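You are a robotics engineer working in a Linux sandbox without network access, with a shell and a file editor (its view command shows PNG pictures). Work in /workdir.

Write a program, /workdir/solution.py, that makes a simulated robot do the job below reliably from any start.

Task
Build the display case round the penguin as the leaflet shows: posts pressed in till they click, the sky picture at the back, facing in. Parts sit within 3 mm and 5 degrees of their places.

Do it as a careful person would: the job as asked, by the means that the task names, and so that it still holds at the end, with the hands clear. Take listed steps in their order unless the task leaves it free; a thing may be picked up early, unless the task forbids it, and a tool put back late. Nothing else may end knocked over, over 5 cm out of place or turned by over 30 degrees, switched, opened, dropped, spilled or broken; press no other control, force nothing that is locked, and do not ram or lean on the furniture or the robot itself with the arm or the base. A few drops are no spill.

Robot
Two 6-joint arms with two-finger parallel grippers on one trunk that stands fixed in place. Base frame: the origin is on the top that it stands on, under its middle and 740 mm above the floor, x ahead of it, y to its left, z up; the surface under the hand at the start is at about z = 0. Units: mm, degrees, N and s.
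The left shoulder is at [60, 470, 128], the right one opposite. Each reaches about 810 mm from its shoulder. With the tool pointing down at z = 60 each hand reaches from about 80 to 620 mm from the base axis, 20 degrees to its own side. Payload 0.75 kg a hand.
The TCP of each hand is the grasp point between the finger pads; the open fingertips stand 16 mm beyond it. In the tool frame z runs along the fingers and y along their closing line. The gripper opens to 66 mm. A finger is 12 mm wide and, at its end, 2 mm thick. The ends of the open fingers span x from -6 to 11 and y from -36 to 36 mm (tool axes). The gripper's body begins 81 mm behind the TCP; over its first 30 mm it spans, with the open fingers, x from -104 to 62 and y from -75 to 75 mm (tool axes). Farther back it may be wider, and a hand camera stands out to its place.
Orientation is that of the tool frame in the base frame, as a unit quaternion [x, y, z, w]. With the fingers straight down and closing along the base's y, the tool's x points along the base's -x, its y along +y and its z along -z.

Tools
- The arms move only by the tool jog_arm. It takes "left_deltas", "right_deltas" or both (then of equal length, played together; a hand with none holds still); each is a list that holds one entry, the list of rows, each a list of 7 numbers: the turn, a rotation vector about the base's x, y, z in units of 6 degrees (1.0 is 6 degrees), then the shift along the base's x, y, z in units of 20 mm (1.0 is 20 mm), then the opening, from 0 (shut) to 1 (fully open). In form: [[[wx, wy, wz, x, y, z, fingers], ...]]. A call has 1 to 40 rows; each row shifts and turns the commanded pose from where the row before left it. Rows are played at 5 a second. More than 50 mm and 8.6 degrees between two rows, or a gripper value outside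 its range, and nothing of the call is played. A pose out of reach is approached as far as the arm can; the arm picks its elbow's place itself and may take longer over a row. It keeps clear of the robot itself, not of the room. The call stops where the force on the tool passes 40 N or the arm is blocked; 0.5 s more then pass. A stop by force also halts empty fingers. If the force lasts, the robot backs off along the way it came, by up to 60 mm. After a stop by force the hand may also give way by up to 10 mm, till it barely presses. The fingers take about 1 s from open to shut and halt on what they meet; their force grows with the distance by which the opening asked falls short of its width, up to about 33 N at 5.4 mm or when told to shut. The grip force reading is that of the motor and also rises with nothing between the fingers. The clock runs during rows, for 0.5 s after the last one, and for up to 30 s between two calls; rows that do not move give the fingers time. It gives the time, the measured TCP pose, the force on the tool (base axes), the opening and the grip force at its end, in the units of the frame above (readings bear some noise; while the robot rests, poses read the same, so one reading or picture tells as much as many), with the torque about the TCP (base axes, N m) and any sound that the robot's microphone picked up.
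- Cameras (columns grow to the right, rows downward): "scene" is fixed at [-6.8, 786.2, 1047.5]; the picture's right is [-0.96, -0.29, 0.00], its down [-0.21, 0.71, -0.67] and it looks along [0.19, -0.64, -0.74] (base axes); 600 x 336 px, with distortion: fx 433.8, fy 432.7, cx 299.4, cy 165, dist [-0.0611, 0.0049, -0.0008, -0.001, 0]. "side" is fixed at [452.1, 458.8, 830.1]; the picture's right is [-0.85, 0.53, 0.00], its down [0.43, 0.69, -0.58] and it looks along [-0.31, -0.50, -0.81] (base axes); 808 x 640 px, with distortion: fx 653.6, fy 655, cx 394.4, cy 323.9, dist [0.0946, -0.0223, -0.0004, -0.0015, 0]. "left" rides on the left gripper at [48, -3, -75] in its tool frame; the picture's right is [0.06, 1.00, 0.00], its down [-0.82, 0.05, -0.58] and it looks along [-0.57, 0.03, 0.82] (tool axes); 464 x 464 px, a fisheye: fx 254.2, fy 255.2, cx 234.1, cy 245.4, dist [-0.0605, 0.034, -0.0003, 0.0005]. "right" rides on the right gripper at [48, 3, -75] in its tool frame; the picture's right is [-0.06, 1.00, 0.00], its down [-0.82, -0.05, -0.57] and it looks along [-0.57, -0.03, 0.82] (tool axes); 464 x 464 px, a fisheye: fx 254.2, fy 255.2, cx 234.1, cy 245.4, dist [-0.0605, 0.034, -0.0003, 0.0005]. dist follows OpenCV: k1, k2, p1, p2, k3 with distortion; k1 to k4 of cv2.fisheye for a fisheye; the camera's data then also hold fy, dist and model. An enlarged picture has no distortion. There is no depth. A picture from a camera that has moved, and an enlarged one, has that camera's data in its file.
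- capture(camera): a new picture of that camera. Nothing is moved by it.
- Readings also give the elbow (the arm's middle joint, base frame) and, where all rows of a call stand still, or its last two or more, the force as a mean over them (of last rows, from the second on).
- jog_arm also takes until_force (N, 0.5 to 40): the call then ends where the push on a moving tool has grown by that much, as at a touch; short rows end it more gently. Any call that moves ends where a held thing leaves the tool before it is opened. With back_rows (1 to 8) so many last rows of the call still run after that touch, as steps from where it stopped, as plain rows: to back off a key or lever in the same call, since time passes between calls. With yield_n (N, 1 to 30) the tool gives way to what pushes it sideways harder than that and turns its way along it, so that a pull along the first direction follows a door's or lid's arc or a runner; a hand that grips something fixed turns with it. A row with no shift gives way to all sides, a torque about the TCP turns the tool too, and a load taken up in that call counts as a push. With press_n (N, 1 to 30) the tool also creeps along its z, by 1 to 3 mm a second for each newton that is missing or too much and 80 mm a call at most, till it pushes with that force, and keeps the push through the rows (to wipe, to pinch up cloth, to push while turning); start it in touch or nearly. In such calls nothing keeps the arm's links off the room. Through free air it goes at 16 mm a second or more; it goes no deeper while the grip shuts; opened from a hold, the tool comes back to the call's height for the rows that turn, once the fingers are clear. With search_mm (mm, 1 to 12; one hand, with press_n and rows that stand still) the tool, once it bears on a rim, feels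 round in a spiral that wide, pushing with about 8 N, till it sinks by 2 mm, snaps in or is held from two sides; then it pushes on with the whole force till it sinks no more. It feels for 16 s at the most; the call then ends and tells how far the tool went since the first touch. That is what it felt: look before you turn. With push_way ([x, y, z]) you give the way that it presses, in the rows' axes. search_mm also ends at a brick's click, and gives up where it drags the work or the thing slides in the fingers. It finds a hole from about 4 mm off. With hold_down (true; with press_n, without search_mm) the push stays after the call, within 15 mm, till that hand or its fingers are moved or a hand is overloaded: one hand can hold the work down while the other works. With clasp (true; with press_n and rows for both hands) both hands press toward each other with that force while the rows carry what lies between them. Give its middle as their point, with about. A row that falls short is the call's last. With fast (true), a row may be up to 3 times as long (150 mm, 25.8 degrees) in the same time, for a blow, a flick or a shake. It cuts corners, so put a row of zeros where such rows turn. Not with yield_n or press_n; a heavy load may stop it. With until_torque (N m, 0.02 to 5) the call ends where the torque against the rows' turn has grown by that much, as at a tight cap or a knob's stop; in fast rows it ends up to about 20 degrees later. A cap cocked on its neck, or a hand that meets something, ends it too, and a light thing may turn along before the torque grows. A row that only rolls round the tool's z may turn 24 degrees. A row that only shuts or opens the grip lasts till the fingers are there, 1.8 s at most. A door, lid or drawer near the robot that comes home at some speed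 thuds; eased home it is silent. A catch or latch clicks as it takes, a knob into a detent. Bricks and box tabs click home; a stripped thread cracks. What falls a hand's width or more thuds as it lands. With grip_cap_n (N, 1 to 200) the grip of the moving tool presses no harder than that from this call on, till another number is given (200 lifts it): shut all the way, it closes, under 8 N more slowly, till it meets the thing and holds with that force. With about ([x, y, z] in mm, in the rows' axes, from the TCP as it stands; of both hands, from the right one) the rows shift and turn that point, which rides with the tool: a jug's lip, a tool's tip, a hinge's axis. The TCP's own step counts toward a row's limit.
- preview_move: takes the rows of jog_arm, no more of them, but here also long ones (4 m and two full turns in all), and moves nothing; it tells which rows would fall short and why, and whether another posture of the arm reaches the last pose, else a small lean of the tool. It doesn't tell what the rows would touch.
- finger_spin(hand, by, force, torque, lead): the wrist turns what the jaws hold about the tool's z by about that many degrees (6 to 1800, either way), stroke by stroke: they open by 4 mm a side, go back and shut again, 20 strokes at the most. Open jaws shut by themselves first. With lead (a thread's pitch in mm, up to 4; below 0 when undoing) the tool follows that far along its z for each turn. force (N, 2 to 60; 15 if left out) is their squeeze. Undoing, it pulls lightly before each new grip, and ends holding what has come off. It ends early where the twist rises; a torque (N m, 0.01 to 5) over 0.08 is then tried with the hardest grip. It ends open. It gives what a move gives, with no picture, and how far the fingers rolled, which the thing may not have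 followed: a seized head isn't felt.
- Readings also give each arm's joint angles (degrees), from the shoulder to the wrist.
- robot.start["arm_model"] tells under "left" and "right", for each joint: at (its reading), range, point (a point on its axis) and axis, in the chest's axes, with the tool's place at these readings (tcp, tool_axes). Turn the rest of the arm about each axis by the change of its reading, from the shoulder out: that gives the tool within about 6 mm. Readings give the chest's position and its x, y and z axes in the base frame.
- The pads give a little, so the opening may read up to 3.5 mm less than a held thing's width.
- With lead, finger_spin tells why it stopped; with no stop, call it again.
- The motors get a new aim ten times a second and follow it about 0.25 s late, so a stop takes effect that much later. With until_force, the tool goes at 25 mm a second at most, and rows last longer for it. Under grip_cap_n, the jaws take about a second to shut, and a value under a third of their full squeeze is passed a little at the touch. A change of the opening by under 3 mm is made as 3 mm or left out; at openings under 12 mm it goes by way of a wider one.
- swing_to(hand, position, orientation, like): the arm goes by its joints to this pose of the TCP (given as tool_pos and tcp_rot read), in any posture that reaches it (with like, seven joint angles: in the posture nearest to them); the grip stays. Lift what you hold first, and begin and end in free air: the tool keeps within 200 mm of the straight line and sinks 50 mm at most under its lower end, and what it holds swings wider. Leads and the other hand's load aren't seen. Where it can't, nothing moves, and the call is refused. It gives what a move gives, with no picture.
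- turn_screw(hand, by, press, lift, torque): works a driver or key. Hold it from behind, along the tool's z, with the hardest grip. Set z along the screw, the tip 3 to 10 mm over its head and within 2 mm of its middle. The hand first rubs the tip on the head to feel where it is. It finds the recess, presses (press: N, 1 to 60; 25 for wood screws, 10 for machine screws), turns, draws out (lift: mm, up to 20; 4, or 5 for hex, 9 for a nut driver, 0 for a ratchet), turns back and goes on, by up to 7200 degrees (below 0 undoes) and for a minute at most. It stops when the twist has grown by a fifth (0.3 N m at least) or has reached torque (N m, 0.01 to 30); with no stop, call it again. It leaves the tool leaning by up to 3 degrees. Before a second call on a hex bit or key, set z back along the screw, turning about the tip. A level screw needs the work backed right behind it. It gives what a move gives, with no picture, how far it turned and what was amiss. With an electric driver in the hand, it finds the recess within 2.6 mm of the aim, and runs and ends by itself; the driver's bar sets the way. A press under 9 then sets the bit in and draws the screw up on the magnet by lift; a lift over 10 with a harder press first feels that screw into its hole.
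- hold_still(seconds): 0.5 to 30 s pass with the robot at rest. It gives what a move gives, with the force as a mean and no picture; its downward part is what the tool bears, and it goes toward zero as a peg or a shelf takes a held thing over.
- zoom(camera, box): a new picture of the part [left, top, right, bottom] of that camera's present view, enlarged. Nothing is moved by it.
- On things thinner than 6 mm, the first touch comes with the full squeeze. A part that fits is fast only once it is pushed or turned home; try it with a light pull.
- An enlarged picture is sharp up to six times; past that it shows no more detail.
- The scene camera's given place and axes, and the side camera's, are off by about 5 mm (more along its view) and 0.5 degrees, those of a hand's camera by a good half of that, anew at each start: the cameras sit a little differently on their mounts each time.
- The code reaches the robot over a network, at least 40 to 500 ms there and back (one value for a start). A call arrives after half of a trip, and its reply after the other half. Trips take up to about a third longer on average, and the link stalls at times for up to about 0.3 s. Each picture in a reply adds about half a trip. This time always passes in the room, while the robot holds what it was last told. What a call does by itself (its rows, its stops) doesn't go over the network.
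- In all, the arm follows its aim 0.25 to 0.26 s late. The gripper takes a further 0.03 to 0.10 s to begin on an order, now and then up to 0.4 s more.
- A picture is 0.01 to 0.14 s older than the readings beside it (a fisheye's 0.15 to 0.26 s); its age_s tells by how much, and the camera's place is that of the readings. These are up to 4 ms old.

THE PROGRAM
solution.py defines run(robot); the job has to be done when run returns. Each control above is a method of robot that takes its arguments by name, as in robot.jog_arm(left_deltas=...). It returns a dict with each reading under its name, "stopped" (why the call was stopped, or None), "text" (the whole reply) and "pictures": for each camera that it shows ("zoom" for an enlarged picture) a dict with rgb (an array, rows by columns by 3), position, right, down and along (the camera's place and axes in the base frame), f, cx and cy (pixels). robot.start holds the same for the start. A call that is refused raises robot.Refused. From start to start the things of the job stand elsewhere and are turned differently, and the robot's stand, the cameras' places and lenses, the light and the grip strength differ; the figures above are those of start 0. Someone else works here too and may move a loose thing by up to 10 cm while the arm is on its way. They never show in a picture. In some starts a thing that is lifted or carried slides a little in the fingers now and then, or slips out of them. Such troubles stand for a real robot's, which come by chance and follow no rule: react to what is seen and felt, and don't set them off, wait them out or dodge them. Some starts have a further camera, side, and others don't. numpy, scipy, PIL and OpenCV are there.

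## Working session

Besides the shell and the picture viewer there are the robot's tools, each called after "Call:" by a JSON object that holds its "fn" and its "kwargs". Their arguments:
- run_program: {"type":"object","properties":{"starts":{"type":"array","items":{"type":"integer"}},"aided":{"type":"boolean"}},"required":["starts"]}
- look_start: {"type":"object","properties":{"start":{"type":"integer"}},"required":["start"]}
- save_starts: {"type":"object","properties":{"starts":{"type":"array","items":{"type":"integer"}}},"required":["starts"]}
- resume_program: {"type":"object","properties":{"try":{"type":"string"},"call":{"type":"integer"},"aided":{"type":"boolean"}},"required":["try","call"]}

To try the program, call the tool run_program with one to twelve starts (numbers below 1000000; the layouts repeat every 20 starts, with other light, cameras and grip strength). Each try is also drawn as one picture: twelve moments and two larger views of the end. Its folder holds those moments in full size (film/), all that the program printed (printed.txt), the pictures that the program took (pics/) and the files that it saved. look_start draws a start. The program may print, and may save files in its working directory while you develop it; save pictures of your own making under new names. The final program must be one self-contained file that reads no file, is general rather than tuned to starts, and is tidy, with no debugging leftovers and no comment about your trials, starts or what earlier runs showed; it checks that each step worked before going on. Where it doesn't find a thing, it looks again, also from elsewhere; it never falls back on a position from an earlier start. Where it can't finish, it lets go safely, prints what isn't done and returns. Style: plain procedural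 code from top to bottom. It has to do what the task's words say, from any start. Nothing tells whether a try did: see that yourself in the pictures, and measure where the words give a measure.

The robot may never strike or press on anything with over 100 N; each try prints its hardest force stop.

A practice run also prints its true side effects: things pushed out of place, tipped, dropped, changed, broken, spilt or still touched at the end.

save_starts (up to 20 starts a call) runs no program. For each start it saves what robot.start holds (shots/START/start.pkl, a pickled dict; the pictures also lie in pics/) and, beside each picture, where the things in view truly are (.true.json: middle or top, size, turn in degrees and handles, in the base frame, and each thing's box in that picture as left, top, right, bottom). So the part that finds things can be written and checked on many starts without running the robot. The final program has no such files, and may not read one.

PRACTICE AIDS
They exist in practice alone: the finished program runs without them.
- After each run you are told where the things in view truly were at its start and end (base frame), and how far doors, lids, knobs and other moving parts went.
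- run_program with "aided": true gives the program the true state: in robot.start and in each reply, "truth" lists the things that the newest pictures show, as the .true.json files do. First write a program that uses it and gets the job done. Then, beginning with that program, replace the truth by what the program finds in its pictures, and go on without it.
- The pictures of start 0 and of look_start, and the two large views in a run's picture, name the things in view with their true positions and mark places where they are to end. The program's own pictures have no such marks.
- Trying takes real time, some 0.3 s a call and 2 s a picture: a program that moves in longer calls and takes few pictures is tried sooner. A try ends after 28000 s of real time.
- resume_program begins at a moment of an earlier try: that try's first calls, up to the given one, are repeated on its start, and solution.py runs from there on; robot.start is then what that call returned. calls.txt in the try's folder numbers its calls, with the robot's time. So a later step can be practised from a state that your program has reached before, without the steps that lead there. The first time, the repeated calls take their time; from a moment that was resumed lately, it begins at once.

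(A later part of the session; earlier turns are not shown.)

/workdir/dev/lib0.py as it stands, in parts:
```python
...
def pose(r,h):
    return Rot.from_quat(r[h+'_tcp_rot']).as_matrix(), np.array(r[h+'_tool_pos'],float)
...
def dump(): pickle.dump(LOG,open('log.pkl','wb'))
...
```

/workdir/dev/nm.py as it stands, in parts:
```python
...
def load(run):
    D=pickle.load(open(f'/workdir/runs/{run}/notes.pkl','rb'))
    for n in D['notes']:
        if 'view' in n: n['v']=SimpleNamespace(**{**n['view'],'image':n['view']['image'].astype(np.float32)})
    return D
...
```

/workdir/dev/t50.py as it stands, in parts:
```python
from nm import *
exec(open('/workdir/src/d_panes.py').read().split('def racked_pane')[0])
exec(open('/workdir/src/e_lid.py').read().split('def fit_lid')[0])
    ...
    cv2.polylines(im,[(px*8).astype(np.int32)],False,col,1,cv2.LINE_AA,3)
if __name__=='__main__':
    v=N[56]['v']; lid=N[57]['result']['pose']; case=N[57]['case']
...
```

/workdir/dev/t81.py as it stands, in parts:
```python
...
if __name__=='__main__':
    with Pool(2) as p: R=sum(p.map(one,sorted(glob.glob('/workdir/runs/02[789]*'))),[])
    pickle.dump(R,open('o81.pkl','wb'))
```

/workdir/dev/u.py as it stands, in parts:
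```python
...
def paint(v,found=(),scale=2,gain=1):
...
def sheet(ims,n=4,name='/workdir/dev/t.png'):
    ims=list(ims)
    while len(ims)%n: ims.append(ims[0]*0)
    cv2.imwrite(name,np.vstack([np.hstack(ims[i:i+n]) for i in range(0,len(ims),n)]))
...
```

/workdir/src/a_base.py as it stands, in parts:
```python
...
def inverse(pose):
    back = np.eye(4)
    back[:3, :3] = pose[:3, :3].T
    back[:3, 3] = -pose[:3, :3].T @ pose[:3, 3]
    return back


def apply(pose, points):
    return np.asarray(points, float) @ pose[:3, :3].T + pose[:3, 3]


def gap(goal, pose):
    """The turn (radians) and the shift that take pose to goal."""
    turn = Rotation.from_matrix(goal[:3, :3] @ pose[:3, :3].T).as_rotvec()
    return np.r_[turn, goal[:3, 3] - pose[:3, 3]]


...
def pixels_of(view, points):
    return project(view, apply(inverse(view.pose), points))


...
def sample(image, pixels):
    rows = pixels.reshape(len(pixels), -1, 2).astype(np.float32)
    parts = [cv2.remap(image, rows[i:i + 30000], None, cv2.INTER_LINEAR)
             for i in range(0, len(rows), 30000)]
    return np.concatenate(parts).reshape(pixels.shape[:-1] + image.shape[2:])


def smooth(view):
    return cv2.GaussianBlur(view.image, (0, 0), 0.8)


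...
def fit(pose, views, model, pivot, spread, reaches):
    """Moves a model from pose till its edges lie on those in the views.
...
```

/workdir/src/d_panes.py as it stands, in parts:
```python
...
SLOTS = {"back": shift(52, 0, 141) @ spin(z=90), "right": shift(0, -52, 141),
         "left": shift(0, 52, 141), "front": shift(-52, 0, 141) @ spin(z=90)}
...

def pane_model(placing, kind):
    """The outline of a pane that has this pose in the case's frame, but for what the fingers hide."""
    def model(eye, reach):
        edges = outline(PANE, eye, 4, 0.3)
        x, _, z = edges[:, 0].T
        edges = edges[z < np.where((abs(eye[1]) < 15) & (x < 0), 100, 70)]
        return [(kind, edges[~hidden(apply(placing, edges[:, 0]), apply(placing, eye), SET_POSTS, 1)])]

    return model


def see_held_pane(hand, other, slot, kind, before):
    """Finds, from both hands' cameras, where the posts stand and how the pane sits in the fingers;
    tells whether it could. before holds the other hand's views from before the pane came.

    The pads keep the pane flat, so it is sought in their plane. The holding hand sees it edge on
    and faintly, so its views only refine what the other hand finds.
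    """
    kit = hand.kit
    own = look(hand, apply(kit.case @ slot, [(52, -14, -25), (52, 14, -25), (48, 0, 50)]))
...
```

Call:
{"fn": "run_program", "kwargs": {"starts": [203,215,205,222,223,224,226,227,233,234,236,237]}}

```text
start 203: the program ran to its end; ended at 679 s after 625 calls; force stops 0; side effects: none; picture: runs/030_start203/film.png
truly, at the start (base frame, mm): sky pane middle [370.0, -215.0, 68.0], turned -90.0 degrees; clear pane middle [310.0, -215.0, 68.0], turned -90.0 degrees; clear pane middle [250.0, -215.0, 68.0], turned -90.0 degrees; clear pane middle [190.0, -215.0, 68.0], turned -90.0 degrees; case lid middle [152.0, 248.0, 22.0], turned 99.0 degrees; grooved corner post middle [355.0, 290.0, 75.0], turned -90.0 degrees; grooved corner post middle [355.0, 235.0, 75.0], turned -90.0 degrees; grooved corner post middle [355.0, 180.0, 75.0], turned -90.0 degrees; grooved corner post middle [355.0, 125.0, 75.0], turned -90.0 degrees; penguin plinth middle [275.0, 0.0, 54.0], turned -90.0 degrees; blue work board middle [295.0, 0.0, 16.0], turned -90.0 degrees; display case leaflet middle [580.0, 15.0, 133.0], turned -87.0 degrees; clay doughnut middle [240.0, 580.0, 9.0], turned 90.0 degrees
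truly, at the end (base frame, mm): sky pane middle [326.0, 2.0, 86.0], turned -90.0 degrees; clear pane middle [308.0, -215.0, 68.0], turned -90.0 degrees; clear pane middle [250.0, -215.0, 68.0], turned -90.0 degrees; clear pane middle [275.0, 55.0, 86.0], turned 0.0 degrees; case lid middle [152.0, 248.0, 22.0], turned 99.0 degrees; grooved corner post middle [326.0, -49.0, 83.0], turned -90.0 degrees; grooved corner post middle [222.0, -49.0, 83.0], turned -89.0 degrees; grooved corner post middle [222.0, 55.0, 83.0], turned -90.0 degrees; grooved corner post middle [326.0, 55.0, 83.0], turned -90.0 degrees; penguin plinth middle [274.0, 3.0, 54.0], turned -90.0 degrees; blue work board middle [295.0, 0.0, 16.0], turned -90.0 degrees; display case leaflet middle [580.0, 15.0, 133.0], turned -87.0 degrees; clay doughnut middle [240.0, 580.0, 9.0], turned 90.0 degrees
Stopped, since a pane does not go into its grooves. Not done: right pane, front pane, lid.

start 215: the program ran to its end; ended at 947 s after 696 calls; force stops 0; side effects: none; picture: runs/030_start215/film.png
truly, at the start (base frame, mm): sky pane middle [370.0, -215.0, 68.0], turned -90.0 degrees; clear pane middle [310.0, -215.0, 68.0], turned -90.0 degrees; clear pane middle [250.0, -215.0, 68.0], turned -90.0 degrees; clear pane middle [190.0, -215.0, 68.0], turned -90.0 degrees; case lid middle [247.0, 255.0, 22.0], turned -10.0 degrees; grooved corner post middle [355.0, 290.0, 75.0], turned -90.0 degrees; grooved corner post middle [355.0, 235.0, 75.0], turned -90.0 degrees; grooved corner post middle [355.0, 180.0, 75.0], turned -90.0 degrees; grooved corner post middle [355.0, 125.0, 75.0], turned -90.0 degrees; penguin plinth middle [275.0, 0.0, 54.0], turned -90.0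 degrees; blue work board middle [295.0, 0.0, 16.0], turned -90.0 degrees; display case leaflet middle [590.0, 2.0, 133.0], turned -89.0 degrees
truly, at the end (base frame, mm): sky pane middle [326.0, 2.0, 86.0], turned -91.0 degrees; clear pane middle [274.0, -49.0, 86.0], turned 178.0 degrees; clear pane middle [222.0, 5.0, 86.0], turned -91.0 degrees; clear pane middle [275.0, 55.0, 86.0], turned -1.0 degrees; case lid middle [275.0, 3.0, 154.0], turned -1.0 degrees; grooved corner post middle [325.0, -50.0, 83.0], turned -92.0 degrees; grooved corner post middle [221.0, -47.0, 83.0], turned -91.0 degrees; grooved corner post middle [224.0, 57.0, 83.0], turned -92.0 degrees; grooved corner post middle [328.0, 54.0, 83.0], turned -92.0 degrees; penguin plinth middle [275.0, 3.0, 54.0], turned -91.0 degrees; blue work board middle [295.0, 0.0, 16.0], turned -90.0 degrees; display case leaflet middle [590.0, 2.0, 133.0], turned -89.0 degrees; clay doughnut middle [240.0, 580.0, 9.0], turned 90.0 degrees
The display case is built.

start 205: the program ran to its end; ended at 828 s after 747 calls; force stops 0; side effects: none; picture: runs/030_start205/film.png
truly, at the start (base frame, mm): sky pane middle [420.0, -165.0, 68.0], turned -90.0 degrees; clear pane middle [360.0, -165.0, 68.0], turned -90.0 degrees; clear pane middle [300.0, -165.0, 68.0], turned -90.0 degrees; clear pane middle [240.0, -165.0, 68.0], turned -90.0 degrees; case lid middle [221.0, 277.0, 22.0], turned -37.0 degrees; grooved corner post middle [405.0, 340.0, 75.0], turned -90.0 degrees; grooved corner post middle [405.0, 285.0, 75.0], turned -90.0 degrees; grooved corner post middle [405.0, 230.0, 75.0], turned -90.0 degrees; grooved corner post middle [405.0, 175.0, 75.0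], turned -90.0 degrees; penguin plinth middle [325.0, 50.0, 54.0], turned -90.0 degrees; blue work board middle [345.0, 50.0, 16.0], turned -90.0 degrees; display case leaflet middle [621.0, -9.0, 133.0], turned -93.0 degrees
truly, at the end (base frame, mm): sky pane middle [376.0, 52.0, 86.0], turned -90.0 degrees; clear pane middle [324.0, 0.0, 86.0], turned 180.0 degrees; clear pane middle [272.0, 52.0, 86.0], turned -90.0 degrees; clear pane middle [324.0, 103.0, 86.0], turned 0.0 degrees; case lid middle [324.0, 51.0, 154.0], turned 0.0 degrees; grooved corner post middle [376.0, 0.0, 83.0], turned -90.0 degrees; grooved corner post middle [272.0, 0.0, 83.0], turned -90.0 degrees; grooved corner post middle [272.0, 104.0, 83.0], turned -90.0 degrees; grooved corner post middle [376.0, 104.0, 83.0], turned -90.0 degrees; penguin plinth middle [324.0, 52.0, 54.0], turned -90.0 degrees; blue work board middle [345.0, 50.0, 16.0], turned -90.0 degrees; display case leaflet middle [621.0, -9.0, 133.0], turned -93.0 degrees; clay doughnut middle [290.0, 630.0, 9.0], turned 90.0 degrees
The display case is built.

start 222: the program ran to its end; ended at 847 s after 711 calls; force stops 0; side effects: none; picture: runs/030_start222/film.png
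truly, at the start (base frame, mm): sky pane middle [370.0, -215.0, 68.0], turned -90.0 degrees; clear pane middle [310.0, -215.0, 68.0], turned -90.0 degrees; clear pane middle [250.0, -215.0, 68.0], turned -90.0 degrees; clear pane middle [190.0, -215.0, 68.0], turned -90.0 degrees; case lid middle [248.0, 233.0, 22.0], turned 88.0 degrees; grooved corner post middle [355.0, 290.0, 75.0], turned -90.0 degrees; grooved corner post middle [355.0, 235.0, 75.0], turned -90.0 degrees; grooved corner post middle [355.0, 180.0, 75.0], turned -90.0 degrees; grooved corner post middle [355.0, 125.0, 75.0], turned -90.0 degrees; penguin plinth middle [275.0, 0.0, 54.0], turned -90.0 degrees; blue work board middle [295.0, 0.0, 16.0], turned -90.0 degrees; display case leaflet middle [574.0, -40.0, 133.0], turned -87.0 degrees
truly, at the end (base frame, mm): sky pane middle [325.0, 2.0, 86.0], turned -90.0 degrees; clear pane middle [272.0, -49.0, 86.0], turned 180.0 degrees; clear pane middle [222.0, 3.0, 86.0], turned -90.0 degrees; clear pane middle [273.0, 55.0, 86.0], turned 0.0 degrees; case lid middle [273.0, 3.0, 154.0], turned 90.0 degrees; grooved corner post middle [325.0, -50.0, 83.0], turned -90.0 degrees; grooved corner post middle [221.0, -49.0, 83.0], turned -90.0 degrees; grooved corner post middle [221.0, 55.0, 83.0], turned -90.0 degrees; grooved corner post middle [325.0, 54.0, 83.0], turned -90.0 degrees; penguin plinth middle [273.0, 3.0, 54.0], turned -90.0 degrees; blue work board middle [295.0, 0.0, 16.0], turned -90.0 degrees; display case leaflet middle [574.0, -40.0, 133.0], turned -87.0 degrees; clay doughnut middle [240.0, 580.0, 9.0], turned 90.0 degrees
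The display case is built.

start 223: the program ran to its end; ended at 888 s after 705 calls; force stops 0; side effects: none; picture: runs/030_start223/film.png
truly, at the start (base frame, mm): sky pane middle [370.0, -215.0, 68.0], turned -90.0 degrees; clear pane middle [310.0, -215.0, 68.0], turned -90.0 degrees; clear pane middle [250.0, -215.0, 68.0], turned -90.0 degrees; clear pane middle [190.0, -215.0, 68.0], turned -90.0 degrees; case lid middle [152.0, 248.0, 22.0], turned 99.0 degrees; grooved corner post middle [355.0, 290.0, 75.0], turned -90.0 degrees; grooved corner post middle [355.0, 235.0, 75.0], turned -90.0 degrees; grooved corner post middle [355.0, 180.0, 75.0], turned -90.0 degrees; grooved corner post middle [355.0, 125.0, 75.0], turned -90.0 degrees; penguin plinth middle [275.0, 0.0, 54.0], turned -90.0 degrees; blue work board middle [295.0, 0.0, 16.0], turned -90.0 degrees; display case leaflet middle [580.0, 15.0, 133.0], turned -87.0 degrees; clay doughnut middle [240.0, 580.0, 9.0], turned 90.0 degrees
truly, at the end (base frame, mm): sky pane middle [325.0, 4.0, 86.0], turned -90.0 degrees; clear pane middle [273.0, -49.0, 86.0], turned 180.0 degrees; clear pane middle [221.0, 4.0, 86.0], turned -90.0 degrees; clear pane middle [273.0, 56.0, 86.0], turned 0.0 degrees; case lid middle [274.0, 3.0, 154.0], turned 90.0 degrees; grooved corner post middle [325.0, -48.0, 83.0], turned -90.0 degrees; grooved corner post middle [221.0, -48.0, 83.0], turned -89.0 degrees; grooved corner post middle [221.0, 56.0, 83.0], turned -90.0 degrees; grooved corner post middle [325.0, 56.0, 83.0], turned -90.0 degrees; penguin plinth middle [273.0, 4.0, 54.0], turned -90.0 degrees; blue work board middle [295.0, 0.0, 16.0], turned -90.0 degrees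; display case leaflet middle [580.0, 15.0, 133.0], turned -87.0 degrees; clay doughnut middle [240.0, 580.0, 9.0], turned 90.0 degrees
truly, parts that move: pink mailer right inner wall turns from 90 (shut) to 0 (open) degrees: 0 at the start, 0 to 0 on the way, 0 at the end
The display case is built.

start 224: the program ran to its end; ended at 752 s after 705 calls; force stops 0; side effects: none; picture: runs/030_start224/film.png
truly, at the start (base frame, mm): sky pane middle [370.0, -215.0, 68.0], turned -90.0 degrees; clear pane middle [310.0, -215.0, 68.0], turned -90.0 degrees; clear pane middle [250.0, -215.0, 68.0], turned -90.0 degrees; clear pane middle [190.0, -215.0, 68.0], turned -90.0 degrees; case lid middle [247.0, 302.0, 22.0], turned 169.0 degrees; grooved corner post middle [355.0, 290.0, 75.0], turned -90.0 degrees; grooved corner post middle [355.0, 235.0, 75.0], turned -90.0 degrees; grooved corner post middle [355.0, 180.0, 75.0], turned -90.0 degrees; grooved corner post middle [355.0, 125.0, 75.0], turned -90.0 degrees; penguin plinth middle [275.0, 0.0, 54.0], turned -90.0 degrees; blue work board middle [295.0, 0.0, 16.0], turned -90.0 degrees; display case leaflet middle [582.0, 33.0, 133.0], turned -90.0 degrees; clay doughnut middle [240.0, 580.0, 9.0], turned 90.0 degrees
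truly, at the end (base frame, mm): sky pane middle [326.0, 4.0, 86.0], turned -90.0 degrees; clear pane middle [274.0, -49.0, 86.0], turned -180.0 degrees; clear pane middle [222.0, 3.0, 86.0], turned -90.0 degrees; clear pane middle [274.0, 55.0, 86.0], turned 0.0 degrees; case lid middle [274.0, 2.0, 154.0], turned -180.0 degrees; grooved corner post middle [326.0, -49.0, 83.0], turned -89.0 degrees; grooved corner post middle [222.0, -49.0, 83.0], turned -89.0 degrees; grooved corner post middle [222.0, 55.0, 83.0], turned -90.0 degrees; grooved corner post middle [326.0, 55.0, 83.0], turned -90.0 degrees; penguin plinth middle [274.0, 3.0, 54.0], turned -90.0 degrees; blue work board middle [295.0, 0.0, 16.0], turned -90.0 degrees; display case leaflet middle [582.0, 33.0, 133.0], turned -90.0 degrees; clay doughnut middle [240.0, 580.0, 9.0], turned 90.0 degrees
truly, parts that move: pink mailer right lid wing turns from 90 (shut) to 0 (open) degrees: 0 at the start, 0 to 0 on the way, 0 at the end
The display case is built.

start 226: the program ran to its end; ended at 957 s after 722 calls; force stops 0; side effects: none; picture: runs/030_start226/film.png
truly, at the start (base frame, mm): sky pane middle [370.0, -215.0, 68.0], turned -90.0 degrees; clear pane middle [310.0, -215.0, 68.0], turned -90.0 degrees; clear pane middle [250.0, -215.0, 68.0], turned -90.0 degrees; clear pane middle [190.0, -215.0, 68.0], turned -90.0 degrees; case lid middle [147.0, 248.0, 22.0], turned -118.0 degrees; grooved corner post middle [355.0, 290.0, 75.0], turned -90.0 degrees; grooved corner post middle [355.0, 235.0, 75.0], turned -90.0 degrees; grooved corner post middle [355.0, 180.0, 75.0], turned -90.0 degrees; grooved corner post middle [355.0, 125.0, 75.0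], turned -90.0 degrees; penguin plinth middle [275.0, 0.0, 54.0], turned -90.0 degrees; blue work board middle [295.0, 0.0, 16.0], turned -90.0 degrees; display case leaflet middle [564.0, 66.0, 133.0], turned -90.0 degrees; clay doughnut middle [240.0, 580.0, 9.0], turned 90.0 degrees
truly, at the end (base frame, mm): sky pane middle [326.0, 3.0, 86.0], turned -90.0 degrees; clear pane middle [274.0, -50.0, 86.0], turned -180.0 degrees; clear pane middle [222.0, 3.0, 86.0], turned -90.0 degrees; clear pane middle [274.0, 55.0, 86.0], turned 0.0 degrees; case lid middle [274.0, 2.0, 154.0], turned -90.0 degrees; grooved corner post middle [326.0, -50.0, 83.0], turned -89.0 degrees; grooved corner post middle [223.0, -50.0, 83.0], turned -90.0 degrees; grooved corner post middle [222.0, 54.0, 83.0], turned -90.0 degrees; grooved corner post middle [326.0, 54.0, 83.0], turned -90.0 degrees; penguin plinth middle [274.0, 2.0, 54.0], turned -90.0 degrees; blue work board middle [295.0, 0.0, 16.0], turned -90.0 degrees; display case leaflet middle [564.0, 66.0, 133.0], turned -90.0 degrees; clay doughnut middle [240.0, 580.0, 9.0], turned 90.0 degrees
truly, parts that move: pink mailer right inner wall turns from 90 (shut) to 0 (open) degrees: 0 at the start, 0 to 0 on the way, 0 at the end
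The display case is built.

start 227: the program ran to its end; ended at 883 s after 749 calls; force stops 0; side effects: none; picture: runs/030_start227/film.png
truly, at the start (base frame, mm): sky pane middle [420.0, -265.0, 68.0], turned -90.0 degrees; clear pane middle [360.0, -265.0, 68.0], turned -90.0 degrees; clear pane middle [300.0, -265.0, 68.0], turned -90.0 degrees; clear pane middle [240.0, -265.0, 68.0], turned -90.0 degrees; case lid middle [263.0, 218.0, 22.0], turned 65.0 degrees; grooved corner post middle [405.0, 240.0, 75.0], turned -90.0 degrees; grooved corner post middle [405.0, 185.0, 75.0], turned -90.0 degrees; grooved corner post middle [405.0, 130.0, 75.0], turned -90.0 degrees; grooved corner post middle [405.0, 75.0, 75.0], turned -90.0 degrees; penguin plinth middle [325.0, -50.0, 54.0], turned -90.0 degrees; blue work board middle [345.0, -50.0, 16.0], turned -90.0 degrees; display case leaflet middle [628.0, 2.0, 133.0], turned -91.0 degrees
truly, at the end (base frame, mm): sky pane middle [377.0, -48.0, 86.0], turned -90.0 degrees; clear pane middle [325.0, -101.0, 86.0], turned -180.0 degrees; clear pane middle [272.0, -49.0, 86.0], turned -90.0 degrees; clear pane middle [325.0, 4.0, 86.0], turned 180.0 degrees; case lid middle [325.0, -48.0, 154.0], turned 90.0 degrees; grooved corner post middle [377.0, -100.0, 83.0], turned -90.0 degrees; grooved corner post middle [273.0, -100.0, 83.0], turned -89.0 degrees; grooved corner post middle [273.0, 4.0, 83.0], turned -89.0 degrees; grooved corner post middle [377.0, 4.0, 83.0], turned -90.0 degrees; penguin plinth middle [325.0, -48.0, 54.0], turned -90.0 degrees; blue work board middle [345.0, -50.0, 16.0], turned -90.0 degrees; display case leaflet middle [628.0, 2.0,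 133.0], turned -91.0 degrees; clay doughnut middle [290.0, 530.0, 9.0], turned 90.0 degrees
The display case is built.

start 233: the program ran to its end; ended at 733 s after 694 calls; force stops 0; side effects: none; picture: runs/030_start233/film.png
truly, at the start (base frame, mm): sky pane middle [370.0, -215.0, 68.0], turned -90.0 degrees; clear pane middle [310.0, -215.0, 68.0], turned -90.0 degrees; clear pane middle [250.0, -215.0, 68.0], turned -90.0 degrees; clear pane middle [190.0, -215.0, 68.0], turned -90.0 degrees; case lid middle [248.0, 181.0, 22.0], turned 91.0 degrees; grooved corner post middle [355.0, 290.0, 75.0], turned -90.0 degrees; grooved corner post middle [355.0, 235.0, 75.0], turned -90.0 degrees; grooved corner post middle [355.0, 180.0, 75.0], turned -90.0 degrees; grooved corner post middle [355.0, 125.0, 75.0], turned -90.0 degrees; penguin plinth middle [275.0, 0.0, 54.0], turned -90.0 degrees; blue work board middle [295.0, 0.0, 16.0], turned -90.0 degrees; display case leaflet middle [561.0, -11.0, 133.0], turned -90.0 degrees
truly, at the end (base frame, mm): sky pane middle [325.0, 2.0, 86.0], turned -90.0 degrees; clear pane middle [273.0, -50.0, 86.0], turned 179.0 degrees; clear pane middle [222.0, 3.0, 86.0], turned -90.0 degrees; clear pane middle [273.0, 54.0, 86.0], turned 0.0 degrees; case lid middle [274.0, 2.0, 154.0], turned 90.0 degrees; grooved corner post middle [325.0, -50.0, 83.0], turned -90.0 degrees; grooved corner post middle [221.0, -49.0, 83.0], turned -90.0 degrees; grooved corner post middle [221.0, 55.0, 83.0], turned -90.0 degrees; grooved corner post middle [325.0, 54.0, 83.0], turned -90.0 degrees; penguin plinth middle [273.0, 3.0, 54.0], turned -90.0 degrees; blue work board middle [295.0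, 0.0, 16.0], turned -90.0 degrees; display case leaflet middle [561.0, -11.0, 133.0], turned -90.0 degrees; clay doughnut middle [240.0, 580.0, 9.0], turned 90.0 degrees
The display case is built.

start 234: the program ran to its end; ended at 764 s after 702 calls; force stops 0; side effects: none; picture: runs/030_start234/film.png
truly, at the start (base frame, mm): sky pane middle [420.0, -165.0, 68.0], turned -90.0 degrees; clear pane middle [360.0, -165.0, 68.0], turned -90.0 degrees; clear pane middle [300.0, -165.0, 68.0], turned -90.0 degrees; clear pane middle [240.0, -165.0, 68.0], turned -90.0 degrees; case lid middle [239.0, 232.0, 22.0], turned 95.0 degrees; grooved corner post middle [405.0, 340.0, 75.0], turned -90.0 degrees; grooved corner post middle [405.0, 285.0, 75.0], turned -90.0 degrees; grooved corner post middle [405.0, 230.0, 75.0], turned -90.0 degrees; grooved corner post middle [405.0, 175.0, 75.0], turned -90.0 degrees; penguin plinth middle [325.0, 50.0, 54.0], turned -90.0 degrees; blue work board middle [345.0, 50.0, 16.0], turned -90.0 degrees; display case leaflet middle [637.0, 78.0, 133.0], turned -89.0 degrees
truly, at the end (base frame, mm): sky pane middle [376.0, 52.0, 86.0], turned -91.0 degrees; clear pane middle [324.0, -1.0, 86.0], turned 179.0 degrees; clear pane middle [272.0, 52.0, 86.0], turned -90.0 degrees; clear pane middle [325.0, 104.0, 86.0], turned -1.0 degrees; case lid middle [325.0, 51.0, 154.0], turned 90.0 degrees; grooved corner post middle [376.0, -1.0, 83.0], turned -90.0 degrees; grooved corner post middle [272.0, 0.0, 83.0], turned -90.0 degrees; grooved corner post middle [272.0, 104.0, 83.0], turned -90.0 degrees; grooved corner post middle [376.0, 103.0, 83.0], turned -90.0 degrees; penguin plinth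 middle [324.0, 52.0, 54.0], turned -90.0 degrees; blue work board middle [345.0, 50.0, 16.0], turned -90.0 degrees; display case leaflet middle [637.0, 78.0, 133.0], turned -89.0 degrees; clay doughnut middle [290.0, 630.0, 9.0], turned 90.0 degrees
The display case is built.

start 236: the program ran to its end; ended at 978 s after 768 calls; force stops 0; side effects: none; picture: runs/030_start236/film.png
truly, at the start (base frame, mm): sky pane middle [370.0, -215.0, 68.0], turned -90.0 degrees; clear pane middle [310.0, -215.0, 68.0], turned -90.0 degrees; clear pane middle [250.0, -215.0, 68.0], turned -90.0 degrees; clear pane middle [190.0, -215.0, 68.0], turned -90.0 degrees; case lid middle [148.0, 215.0, 22.0], turned -15.0 degrees; grooved corner post middle [355.0, 290.0, 75.0], turned -90.0 degrees; grooved corner post middle [355.0, 235.0, 75.0], turned -90.0 degrees; grooved corner post middle [355.0, 180.0, 75.0], turned -90.0 degrees; grooved corner post middle [355.0, 125.0, 75.0], turned -90.0 degrees; penguin plinth middle [275.0, 0.0, 54.0], turned -90.0 degrees; blue work board middle [295.0, 0.0, 16.0], turned -90.0 degrees; display case leaflet middle [582.0, -81.0, 133.0], turned -92.0 degrees
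truly, at the end (base frame, mm): sky pane middle [326.0, 2.0, 86.0], turned -90.0 degrees; clear pane middle [275.0, -50.0, 86.0], turned 180.0 degrees; clear pane middle [222.0, 3.0, 86.0], turned -90.0 degrees; clear pane middle [275.0, 54.0, 86.0], turned 0.0 degrees; case lid middle [275.0, 1.0, 154.0], turned 0.0 degrees; grooved corner post middle [326.0, -50.0, 83.0], turned -90.0 degrees; grooved corner post middle [222.0, -50.0, 83.0], turned -90.0 degrees; grooved corner post middle [222.0, 54.0, 83.0], turned -90.0 degrees; grooved corner post middle [326.0, 54.0, 83.0], turned -90.0 degrees; penguin plinth middle [274.0, 2.0, 54.0], turned -90.0 degrees; blue work board middle [295.0, 0.0, 16.0], turned -90.0 degrees; display case leaflet middle [582.0, -81.0, 133.0], turned -92.0 degrees; clay doughnut middle [240.0, 580.0, 9.0], turned 90.0 degrees
The display case is built.

start 237: the program ran to its end; ended at 794 s after 714 calls; force stops 0; side effects: none; picture: runs/030_start237/film.png
truly, at the start (base frame, mm): sky pane middle [420.0, -215.0, 68.0], turned -90.0 degrees; clear pane middle [360.0, -215.0, 68.0], turned -90.0 degrees; clear pane middle [300.0, -215.0, 68.0], turned -90.0 degrees; clear pane middle [240.0, -215.0, 68.0], turned -90.0 degrees; case lid middle [189.0, 229.0, 21.0], turned -105.0 degrees; grooved corner post middle [405.0, 290.0, 75.0], turned -90.0 degrees; grooved corner post middle [405.0, 235.0, 75.0], turned -90.0 degrees; grooved corner post middle [405.0, 180.0, 75.0], turned -90.0 degrees; grooved corner post middle [405.0, 125.0, 75.0], turned -90.0 degrees; penguin plinth middle [325.0, 0.0, 54.0], turned -90.0 degrees; blue work board middle [345.0, 0.0, 16.0], turned -90.0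 degrees; display case leaflet middle [618.0, -52.0, 133.0], turned -92.0 degrees
truly, at the end (base frame, mm): sky pane middle [376.0, 2.0, 86.0], turned -90.0 degrees; clear pane middle [324.0, -50.0, 86.0], turned 180.0 degrees; clear pane middle [272.0, 2.0, 86.0], turned -90.0 degrees; clear pane middle [325.0, 55.0, 86.0], turned 0.0 degrees; case lid middle [325.0, 2.0, 154.0], turned -90.0 degrees; grooved corner post middle [376.0, -50.0, 83.0], turned -90.0 degrees; grooved corner post middle [272.0, -50.0, 83.0], turned -90.0 degrees; grooved corner post middle [272.0, 54.0, 83.0], turned -90.0 degrees; grooved corner post middle [376.0, 54.0, 83.0], turned -90.0 degrees; penguin plinth middle [324.0, 2.0, 54.0], turned -90.0 degrees; blue work board middle [345.0, 1.0, 16.0], turned -90.0 degrees; display case leaflet middle [618.0, -52.0, 133.0], turned -92.0 degrees; clay doughnut middle [290.0, 580.0, 9.0], turned 90.0 degrees
truly, parts that move: pink mailer right inner wall turns from 90 (shut) to 0 (open) degrees: 0 at the start, 0 to 0 on the way, 0 at the end
The display case is built.
```

```bash
cd /workdir; dev/sm 030; echo; awk '/PANE right/{p=1} p' runs/030_start203/say.txt | awk '/glide/{g=$0; next} {if(g&&/peck|NOT|posts|back/)print g; g=""; print}' | cut -c1-140 | grep -v " case " | head -50
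```

```text
203: P P P P | backr | leftl | rightr <483  n113 NOT SEEN> <488  n118 NOT SEEN> <493  n123 NOT SEEN> <498  n128 NOT SEEN> <498  n128 RETRY a pane does not go into its grooves> | rightr <513  n135 NOT SEEN> <518  n140 NOT SEEN> <523  n145 NOT SEEN> <528  n150 NOT SEEN> <528  n150 RETRY a pane does not go into its grooves> | rightr <543  n157 NOT SEEN> <548  n162 NOT SEEN> <553  n167 NOT SEEN> <558  n172 NOT SEEN> <558  n172 RETRY a pane does not go into its grooves> | rightr <573  n179 NOT SEEN> <578  n184 NOT SEEN> <583  n189 NOT SEEN> <588  n194 NOT SEEN> <588  n194 TROUBLE a pane does not go into its grooves> <606  n196 peck> 
205: P P P P | backr | leftl | rightr <500  n118 NOT IN> <507  n123 NOT SEEN> <512  n128 NOT SEEN> | frontr | LID     [ 0.24 -0.23 0.16 -0.74 0.62 -0.99]
215: P P P P | backr | leftl | rightr | frontr | LID     [-0.06 0.03 0.04 -0.15 -0.68 -0.26]
222: P P P P | backr | leftl | rightr | frontr | LID <678  n157 peck> <688  n157 peck>     [-0.09 0.05 -0.1 -0.17 0.26 -0.29]
223: P P P P | backr | leftl | rightr | frontr | LID     [ 0. 0. 0.03 0.66 -0.56 -0.28]
224: P P P P | backr | leftl | rightr | frontr | LID     [-0.04 -0. 0.04 -0.06 -0.66 -0.18]
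226: P P P P | backr | leftl | rightr | frontr | LID <679  n158 peck> <685  n158 peck> <693  n158 peck>     [-0.04 -0.01 0.15 -0.25 -0.46 -0.21]
227: P P P P | backr | leftr | rightr | frontr <602  n142 NOT IN> | LID     [-0.01 -0.05 0.15 0.23 0.54 -0.12]
233: P P P P | backr | leftl | rightr | frontr h0.127 | LID     [-0.03 0.03 0.02 0.69 -0.56 -0.28]
234: P P P P | backr <321  n77 peck> | leftl | rightr | frontr | LID     [-0.02 0.02 -0. 0.7 -0.61 -0.2 ]
236: P P P P | backr | leftl <398  n98 peck> <407  n98 peck> <416  n98 peck> <425  n98 peck> <438  n98 peck> <440  n98 NOT IN> | rightr | frontr | LID     [-0. 0. 0.03 0.36 -0.58 -0.25]
237: P P P P | backr | leftl | rightr | frontr | LID     [-0.07 -0.03 0.01 0.39 -0.35 -0.1 ]

 453   506 n105 PANE right right [ 0.   0.  90.1]
 473   532 n107   taken  r -0.3 -0.2 0.1 | -0.9 -0.0 -0.5 F 0.9 -1.0 2.2 w 1.9 30.9
 483   542 n112 posts [-0.    0.    0.01 -0.05  0.67 -0.  ] e 159 0.83
 483   542 n112 posts [-0.    0.    0.2  -0.1  -0.31 -0.  ] e 132 0.75
 483   542 n112 pane [ 0.08 -0.8  -0.32  0.08 -0.25  0.25] 21 21 0.41
 483   542 n113 NOT SEEN
 488   544 n117 posts [-0.   -0.   -0.17  0.12  0.15 -0.  ] e 159 0.82
 488   544 n117 posts [-0.    0.    0.2  -0.13 -0.19 -0.  ] e 130 0.74
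 488   544 n117 pane [ 0.12 -0.13 -0.37 -0.75 -0.22 -0.02] 16 16 0.34
 488   544 n118 NOT SEEN
 493   547 n122 posts [-0.    0.   -0.2   0.11  0.27 -0.  ] e 160 0.82
 493   547 n122 posts [-0.   -0.    0.26 -0.11 -0.41 -0.  ] e 129 0.73
 493   547 n122 pane [ 0.21 -0.14 -0.19  0.29 -0.1  -0.35] 18 18 0.37
 493   547 n123 NOT SEEN
 498   550 n127 posts [-0.   -0.   -0.26  0.15  0.3  -0.  ] e 160 0.82
 498   550 n127 posts [-0.    0.    0.17 -0.13 -0.12 -0.  ] e 130 0.74
 498   550 n127 pane [ 0.07 -1.   -0.32  0.29 -0.26  0.36] 21 21 0.43
 498   550 n128 NOT SEEN
 498   550 n128 RETRY a pane does not go into its grooves
 504   560 n129 PANE right right [ 0.   0.  90.1]
 513   568 n134 posts [-0.   -0.   -0.22 -0.32  1.22 -0.  ] e 156 0.80
 513   568 n134 posts [-0.   -0.    0.16 -0.07 -0.21 -0.  ] e 129 0.74
 513   568 n134 pane [ 0.17  0.03 -0.31  0.17 -0.26  0.02] 22 22 0.47
 513   568 n135 NOT SEEN
 518   570 n139 posts [ 0.   -0.   -0.14  0.02  0.28 -0.  ] e 154 0.79
 518   570 n139 posts [-0.   -0.    0.21 -0.02 -0.44 -0.  ] e 129 0.74
 518   570 n139 pane [ 0.17  0.04 -0.31  0.14 -0.29 -0.12] 25 26 0.54
 518   570 n140 NOT SEEN
 523   573 n144 posts [-0.   -0.   -0.19  0.02  0.26 -0.  ] e 156 0.80
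 523   573 n144 posts [-0.   -0.    0.17 -0.08 -0.24  0.  ] e 129 0.74
 523   573 n144 pane [ 0.18  0.07 -0.3   0.12 -0.27 -0.03] 26 26 0.54
 523   573 n145 NOT SEEN
 528   575 n149 posts [-0.   -0.   -0.18  0.12  0.25 -0.  ] e 154 0.79
 528   575 n149 posts [-0.   -0.    0.18 -0.1  -0.22 -0.  ] e 131 0.75
 528   575 n149 pane [ 0.16  0.18 -0.3   0.32 -0.28 -0.02] 25 25 0.52
 528   575 n150 NOT SEEN
 528   575 n150 RETRY a pane does not go into its grooves
 534   586 n151 PANE right right [ 0.   0.  90.1]
 543   594 n156 posts [-0.    0.   -0.32 -0.59  1.13 -0.  ] e 160 0.82
 543   594 n156 posts [-0.    0.    0.32 -0.08 -0.58 -0.  ] e 128 0.74
 543   594 n156 pane [ 0.14 -0.15 -0.32 -0.2  -0.23 -0.02] 23 23 0.47
 543   594 n157 NOT SEEN
 548   596 n161 posts [-0.    0.   -0.31  0.07  0.64 -0.  ] e 158 0.81
 548   596 n161 posts [-0.    0.    0.23 -0.09 -0.34 -0.  ] e 131 0.74
 548   596 n161 pane [ 0.14 -0.02 -0.36  0.   -0.31 -0.11] 22 22 0.47
 548   596 n162 NOT SEEN
 553   599 n166 posts [-0.   -0.   -0.22  0.08  0.34 -0.  ] e 159 0.82
 553   599 n166 posts [-0.   -0.    0.27 -0.09 -0.43 -0.  ] e 132 0.75
 553   599 n166 pane [ 0.15 -0.03 -0.28  0.1  -0.29 -0.14] 25 25 0.52
 553   599 n167 NOT SEEN
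```

```bash
cd /workdir/dev; cat > t83.py <<'E'
from t50 import *
src=open('/workdir/src/d_panes.py').read()
exec(src[src.index('def pane_model'):src.index('def see_held_pane')])
ims=[]
for run,i in eval(sys.argv[1]):
    N=load(run)['notes']; n=N[i]; assert n['tag']=='pane',n['tag']
    p=n['result']['pose']; v=N[i-1]['v']
    r=fit(p,[v],pane_model(inverse(n['case'])@p,'tinted'),p[:3,3],(.01,)*6,(1.,))
    im=paint(v,r.found,scale=2); ims.append(im)
sheet(ims,2)
E
awk '/PANE right/{p=1} /PANE front/{p=0} p' ../runs/030_start205/say.txt | grep -E "pane|NOT|corn"; python3 t83.py "[('030_start203',113),('030_start203',140),('030_start205',123),('030_start205',118)]"
```

```text
 486   552 n112 pane [ 0.12 -1.12 -0.17  2.    0.18  2.15] 27 28 0.6
 500   564 n117 pane [ 0.14  1.5  -0.16 -1.63  0.22 -0.77] 24 30 0.52
 500   564 n118 NOT IN
 507   569 n122 pane [ 0.1  -0.26 -0.23 -1.02  0.21  0.11] 25 23 0.51
 507   569 n123 NOT SEEN
 512   572 n127 pane [ 0.05 -0.35 -0.25 -1.45  0.26  0.18] 26 26 0.52
 512   572 n128 NOT SEEN
 517   574 n132 pane [ 0.13 -0.15 -0.21 -0.74  0.27  0.86] 27 27 0.55
 531   586 n137 pane [ 0.07  1.4  -0.3  -3.36  0.25  0.65] 44 21 0.76
 557   610 n142 pane [ 0.33  0.94  0.13  1.29  0.51 -2.19] 25 29 0.6
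 557   610 n143 corners [ 48.51  -0.36 -16.32 -47.41   1.26 -12.87]
```

View /workdir/dev/t.png

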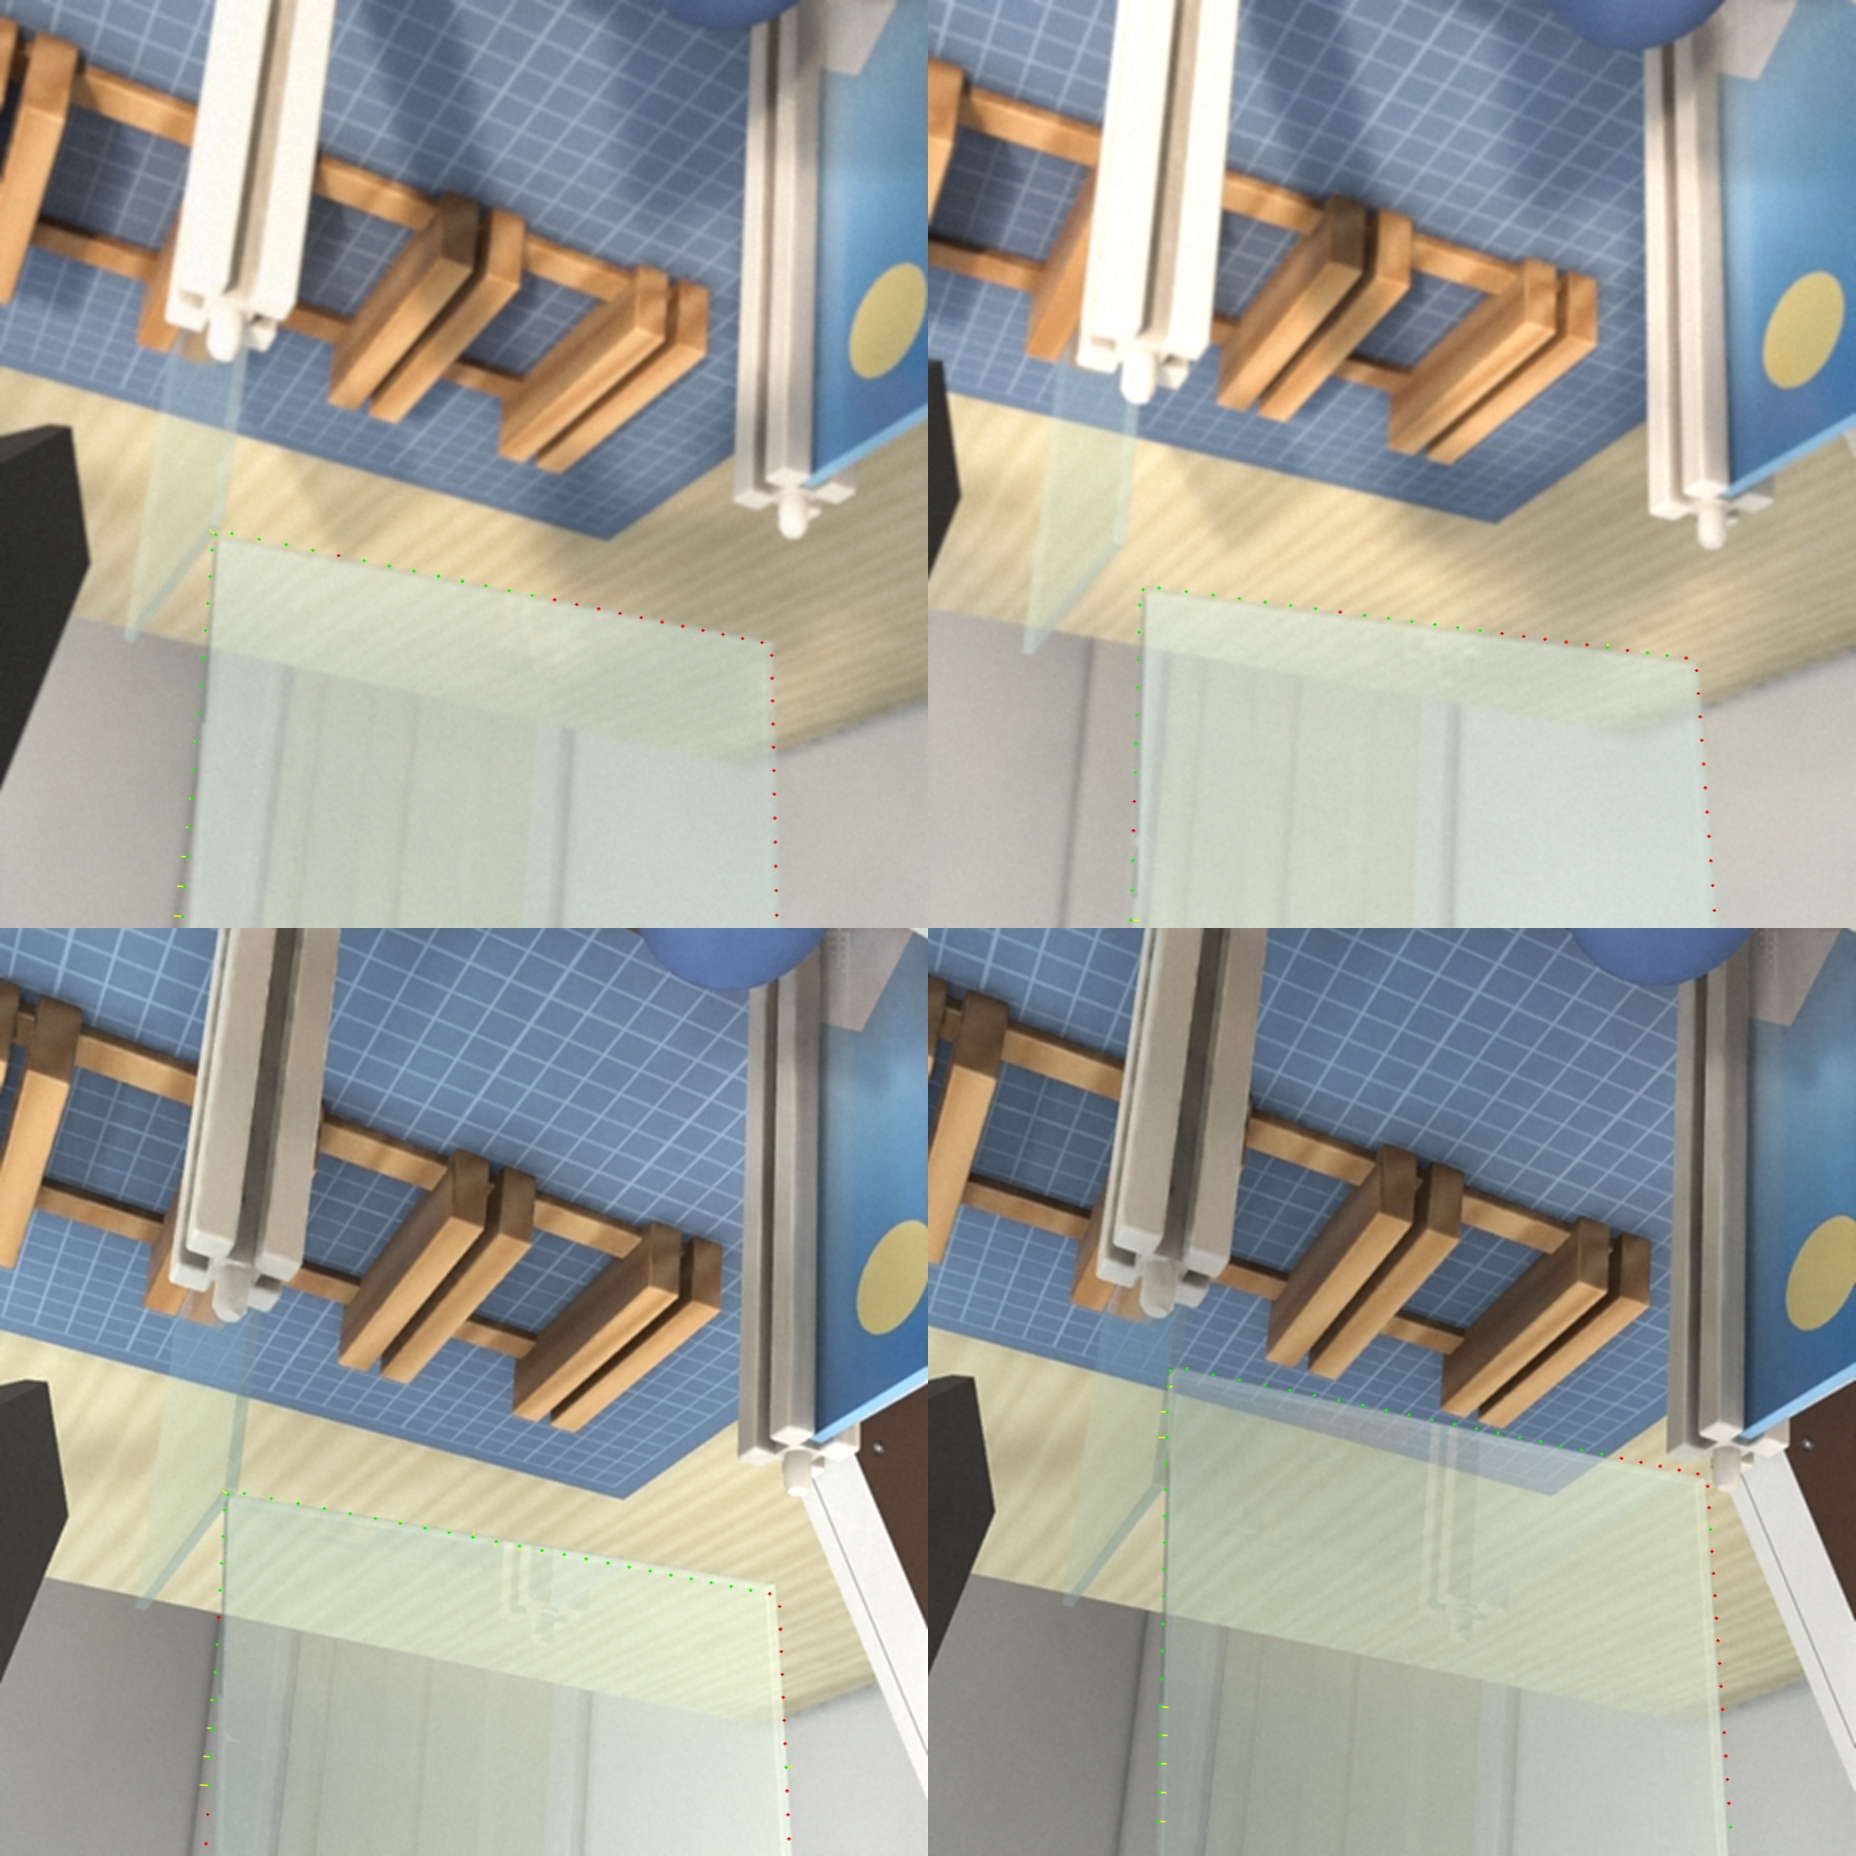

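```bash
cd /workdir/dev; cat > t84.py <<'E'
from t50 import *
import glob
from multiprocessing import Pool
src=open('/workdir/src/d_panes.py').read()
exec(src[src.index('def pane_model'):src.index('def see_held_pane')])
def one(run):
    run=run.split('/')[-1]; N=load(run)['notes']; out=[]; seen={}
    for i,n in enumerate(N):
        if n['tag']!='pane': continue
        pane=n['result']['pose']; c=n['case']
        side=min(SLOTS,key=lambda s:np.linalg.norm(gap(c@SLOTS[s],pane)[3:5]))
        seen[side]=seen.get(side,0)+1
        if side=='back' or seen[side]>4: continue
        out.append(dict(run=run,i=i,side=side,hand=n['hand'],case=c,pose=pane,tool=n['pose'],views=[N[k]['view'] for k in range(i-4,i)]))
    return out
if __name__=='__main__':
    with Pool(2) as p: R=sum(p.map(one,sorted(glob.glob('/workdir/runs/02[789]*')+glob.glob('/workdir/runs/030*'))),[])
    pickle.dump(R,open('o84.pkl','wb')); print(len(R))
    G={}
    for r in R:
        v=SimpleNamespace(**r['views'][3]); v.image=v.image.astype(np.float32); p=r['pose']
        e=pane_model(inverse(r['case'])@p,'x')(apply(inverse(p),v.pose[:3,3]),1)[0][1]
        a,b=(sample(smooth(v),pixels_of(v,apply(p,e[:,0]+w*e[:,2]))) for w in (-3.5,2))
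        ok=(a.min(1)>0)&(b.min(1)>0); G.setdefault((r['run'],r['side']),[]).append(np.c_[a,b][ok])
    T=[]
    for k,x in G.items():
        x=np.concatenate(x); a,b=x[:,:3],x[:,3:]
        best=min(((np.median(np.linalg.norm((a-s*b)-np.median(a-s*b,0),axis=1)),s) for s in np.arange(.2,.95,.05)))
        t=np.median(a-best[1]*b,0)/(1-best[1]); T.append([best[1],best[0],t.mean(),*(t/t.mean())])
    T=np.array(T); print(np.percentile(T,[0,5,25,50,75,95,100],axis=0))
E
python3 t84.py
```

```text
331
[[  0.2    5.92 -86.83  -0.08   0.67   0.63]
 [  0.32   7.53  85.01   0.68   1.04   0.93]
 [  0.5    9.41 136.05   0.83   1.06   0.99]
 [  0.55  10.6  149.21   0.88   1.08   1.04]
 [  0.6   13.21 171.71   0.94   1.1    1.08]
 [  0.7   17.03 210.43   1.03   1.16   1.17]
 [  0.9   21.37 237.84   1.69   1.62   1.5 ]]
```

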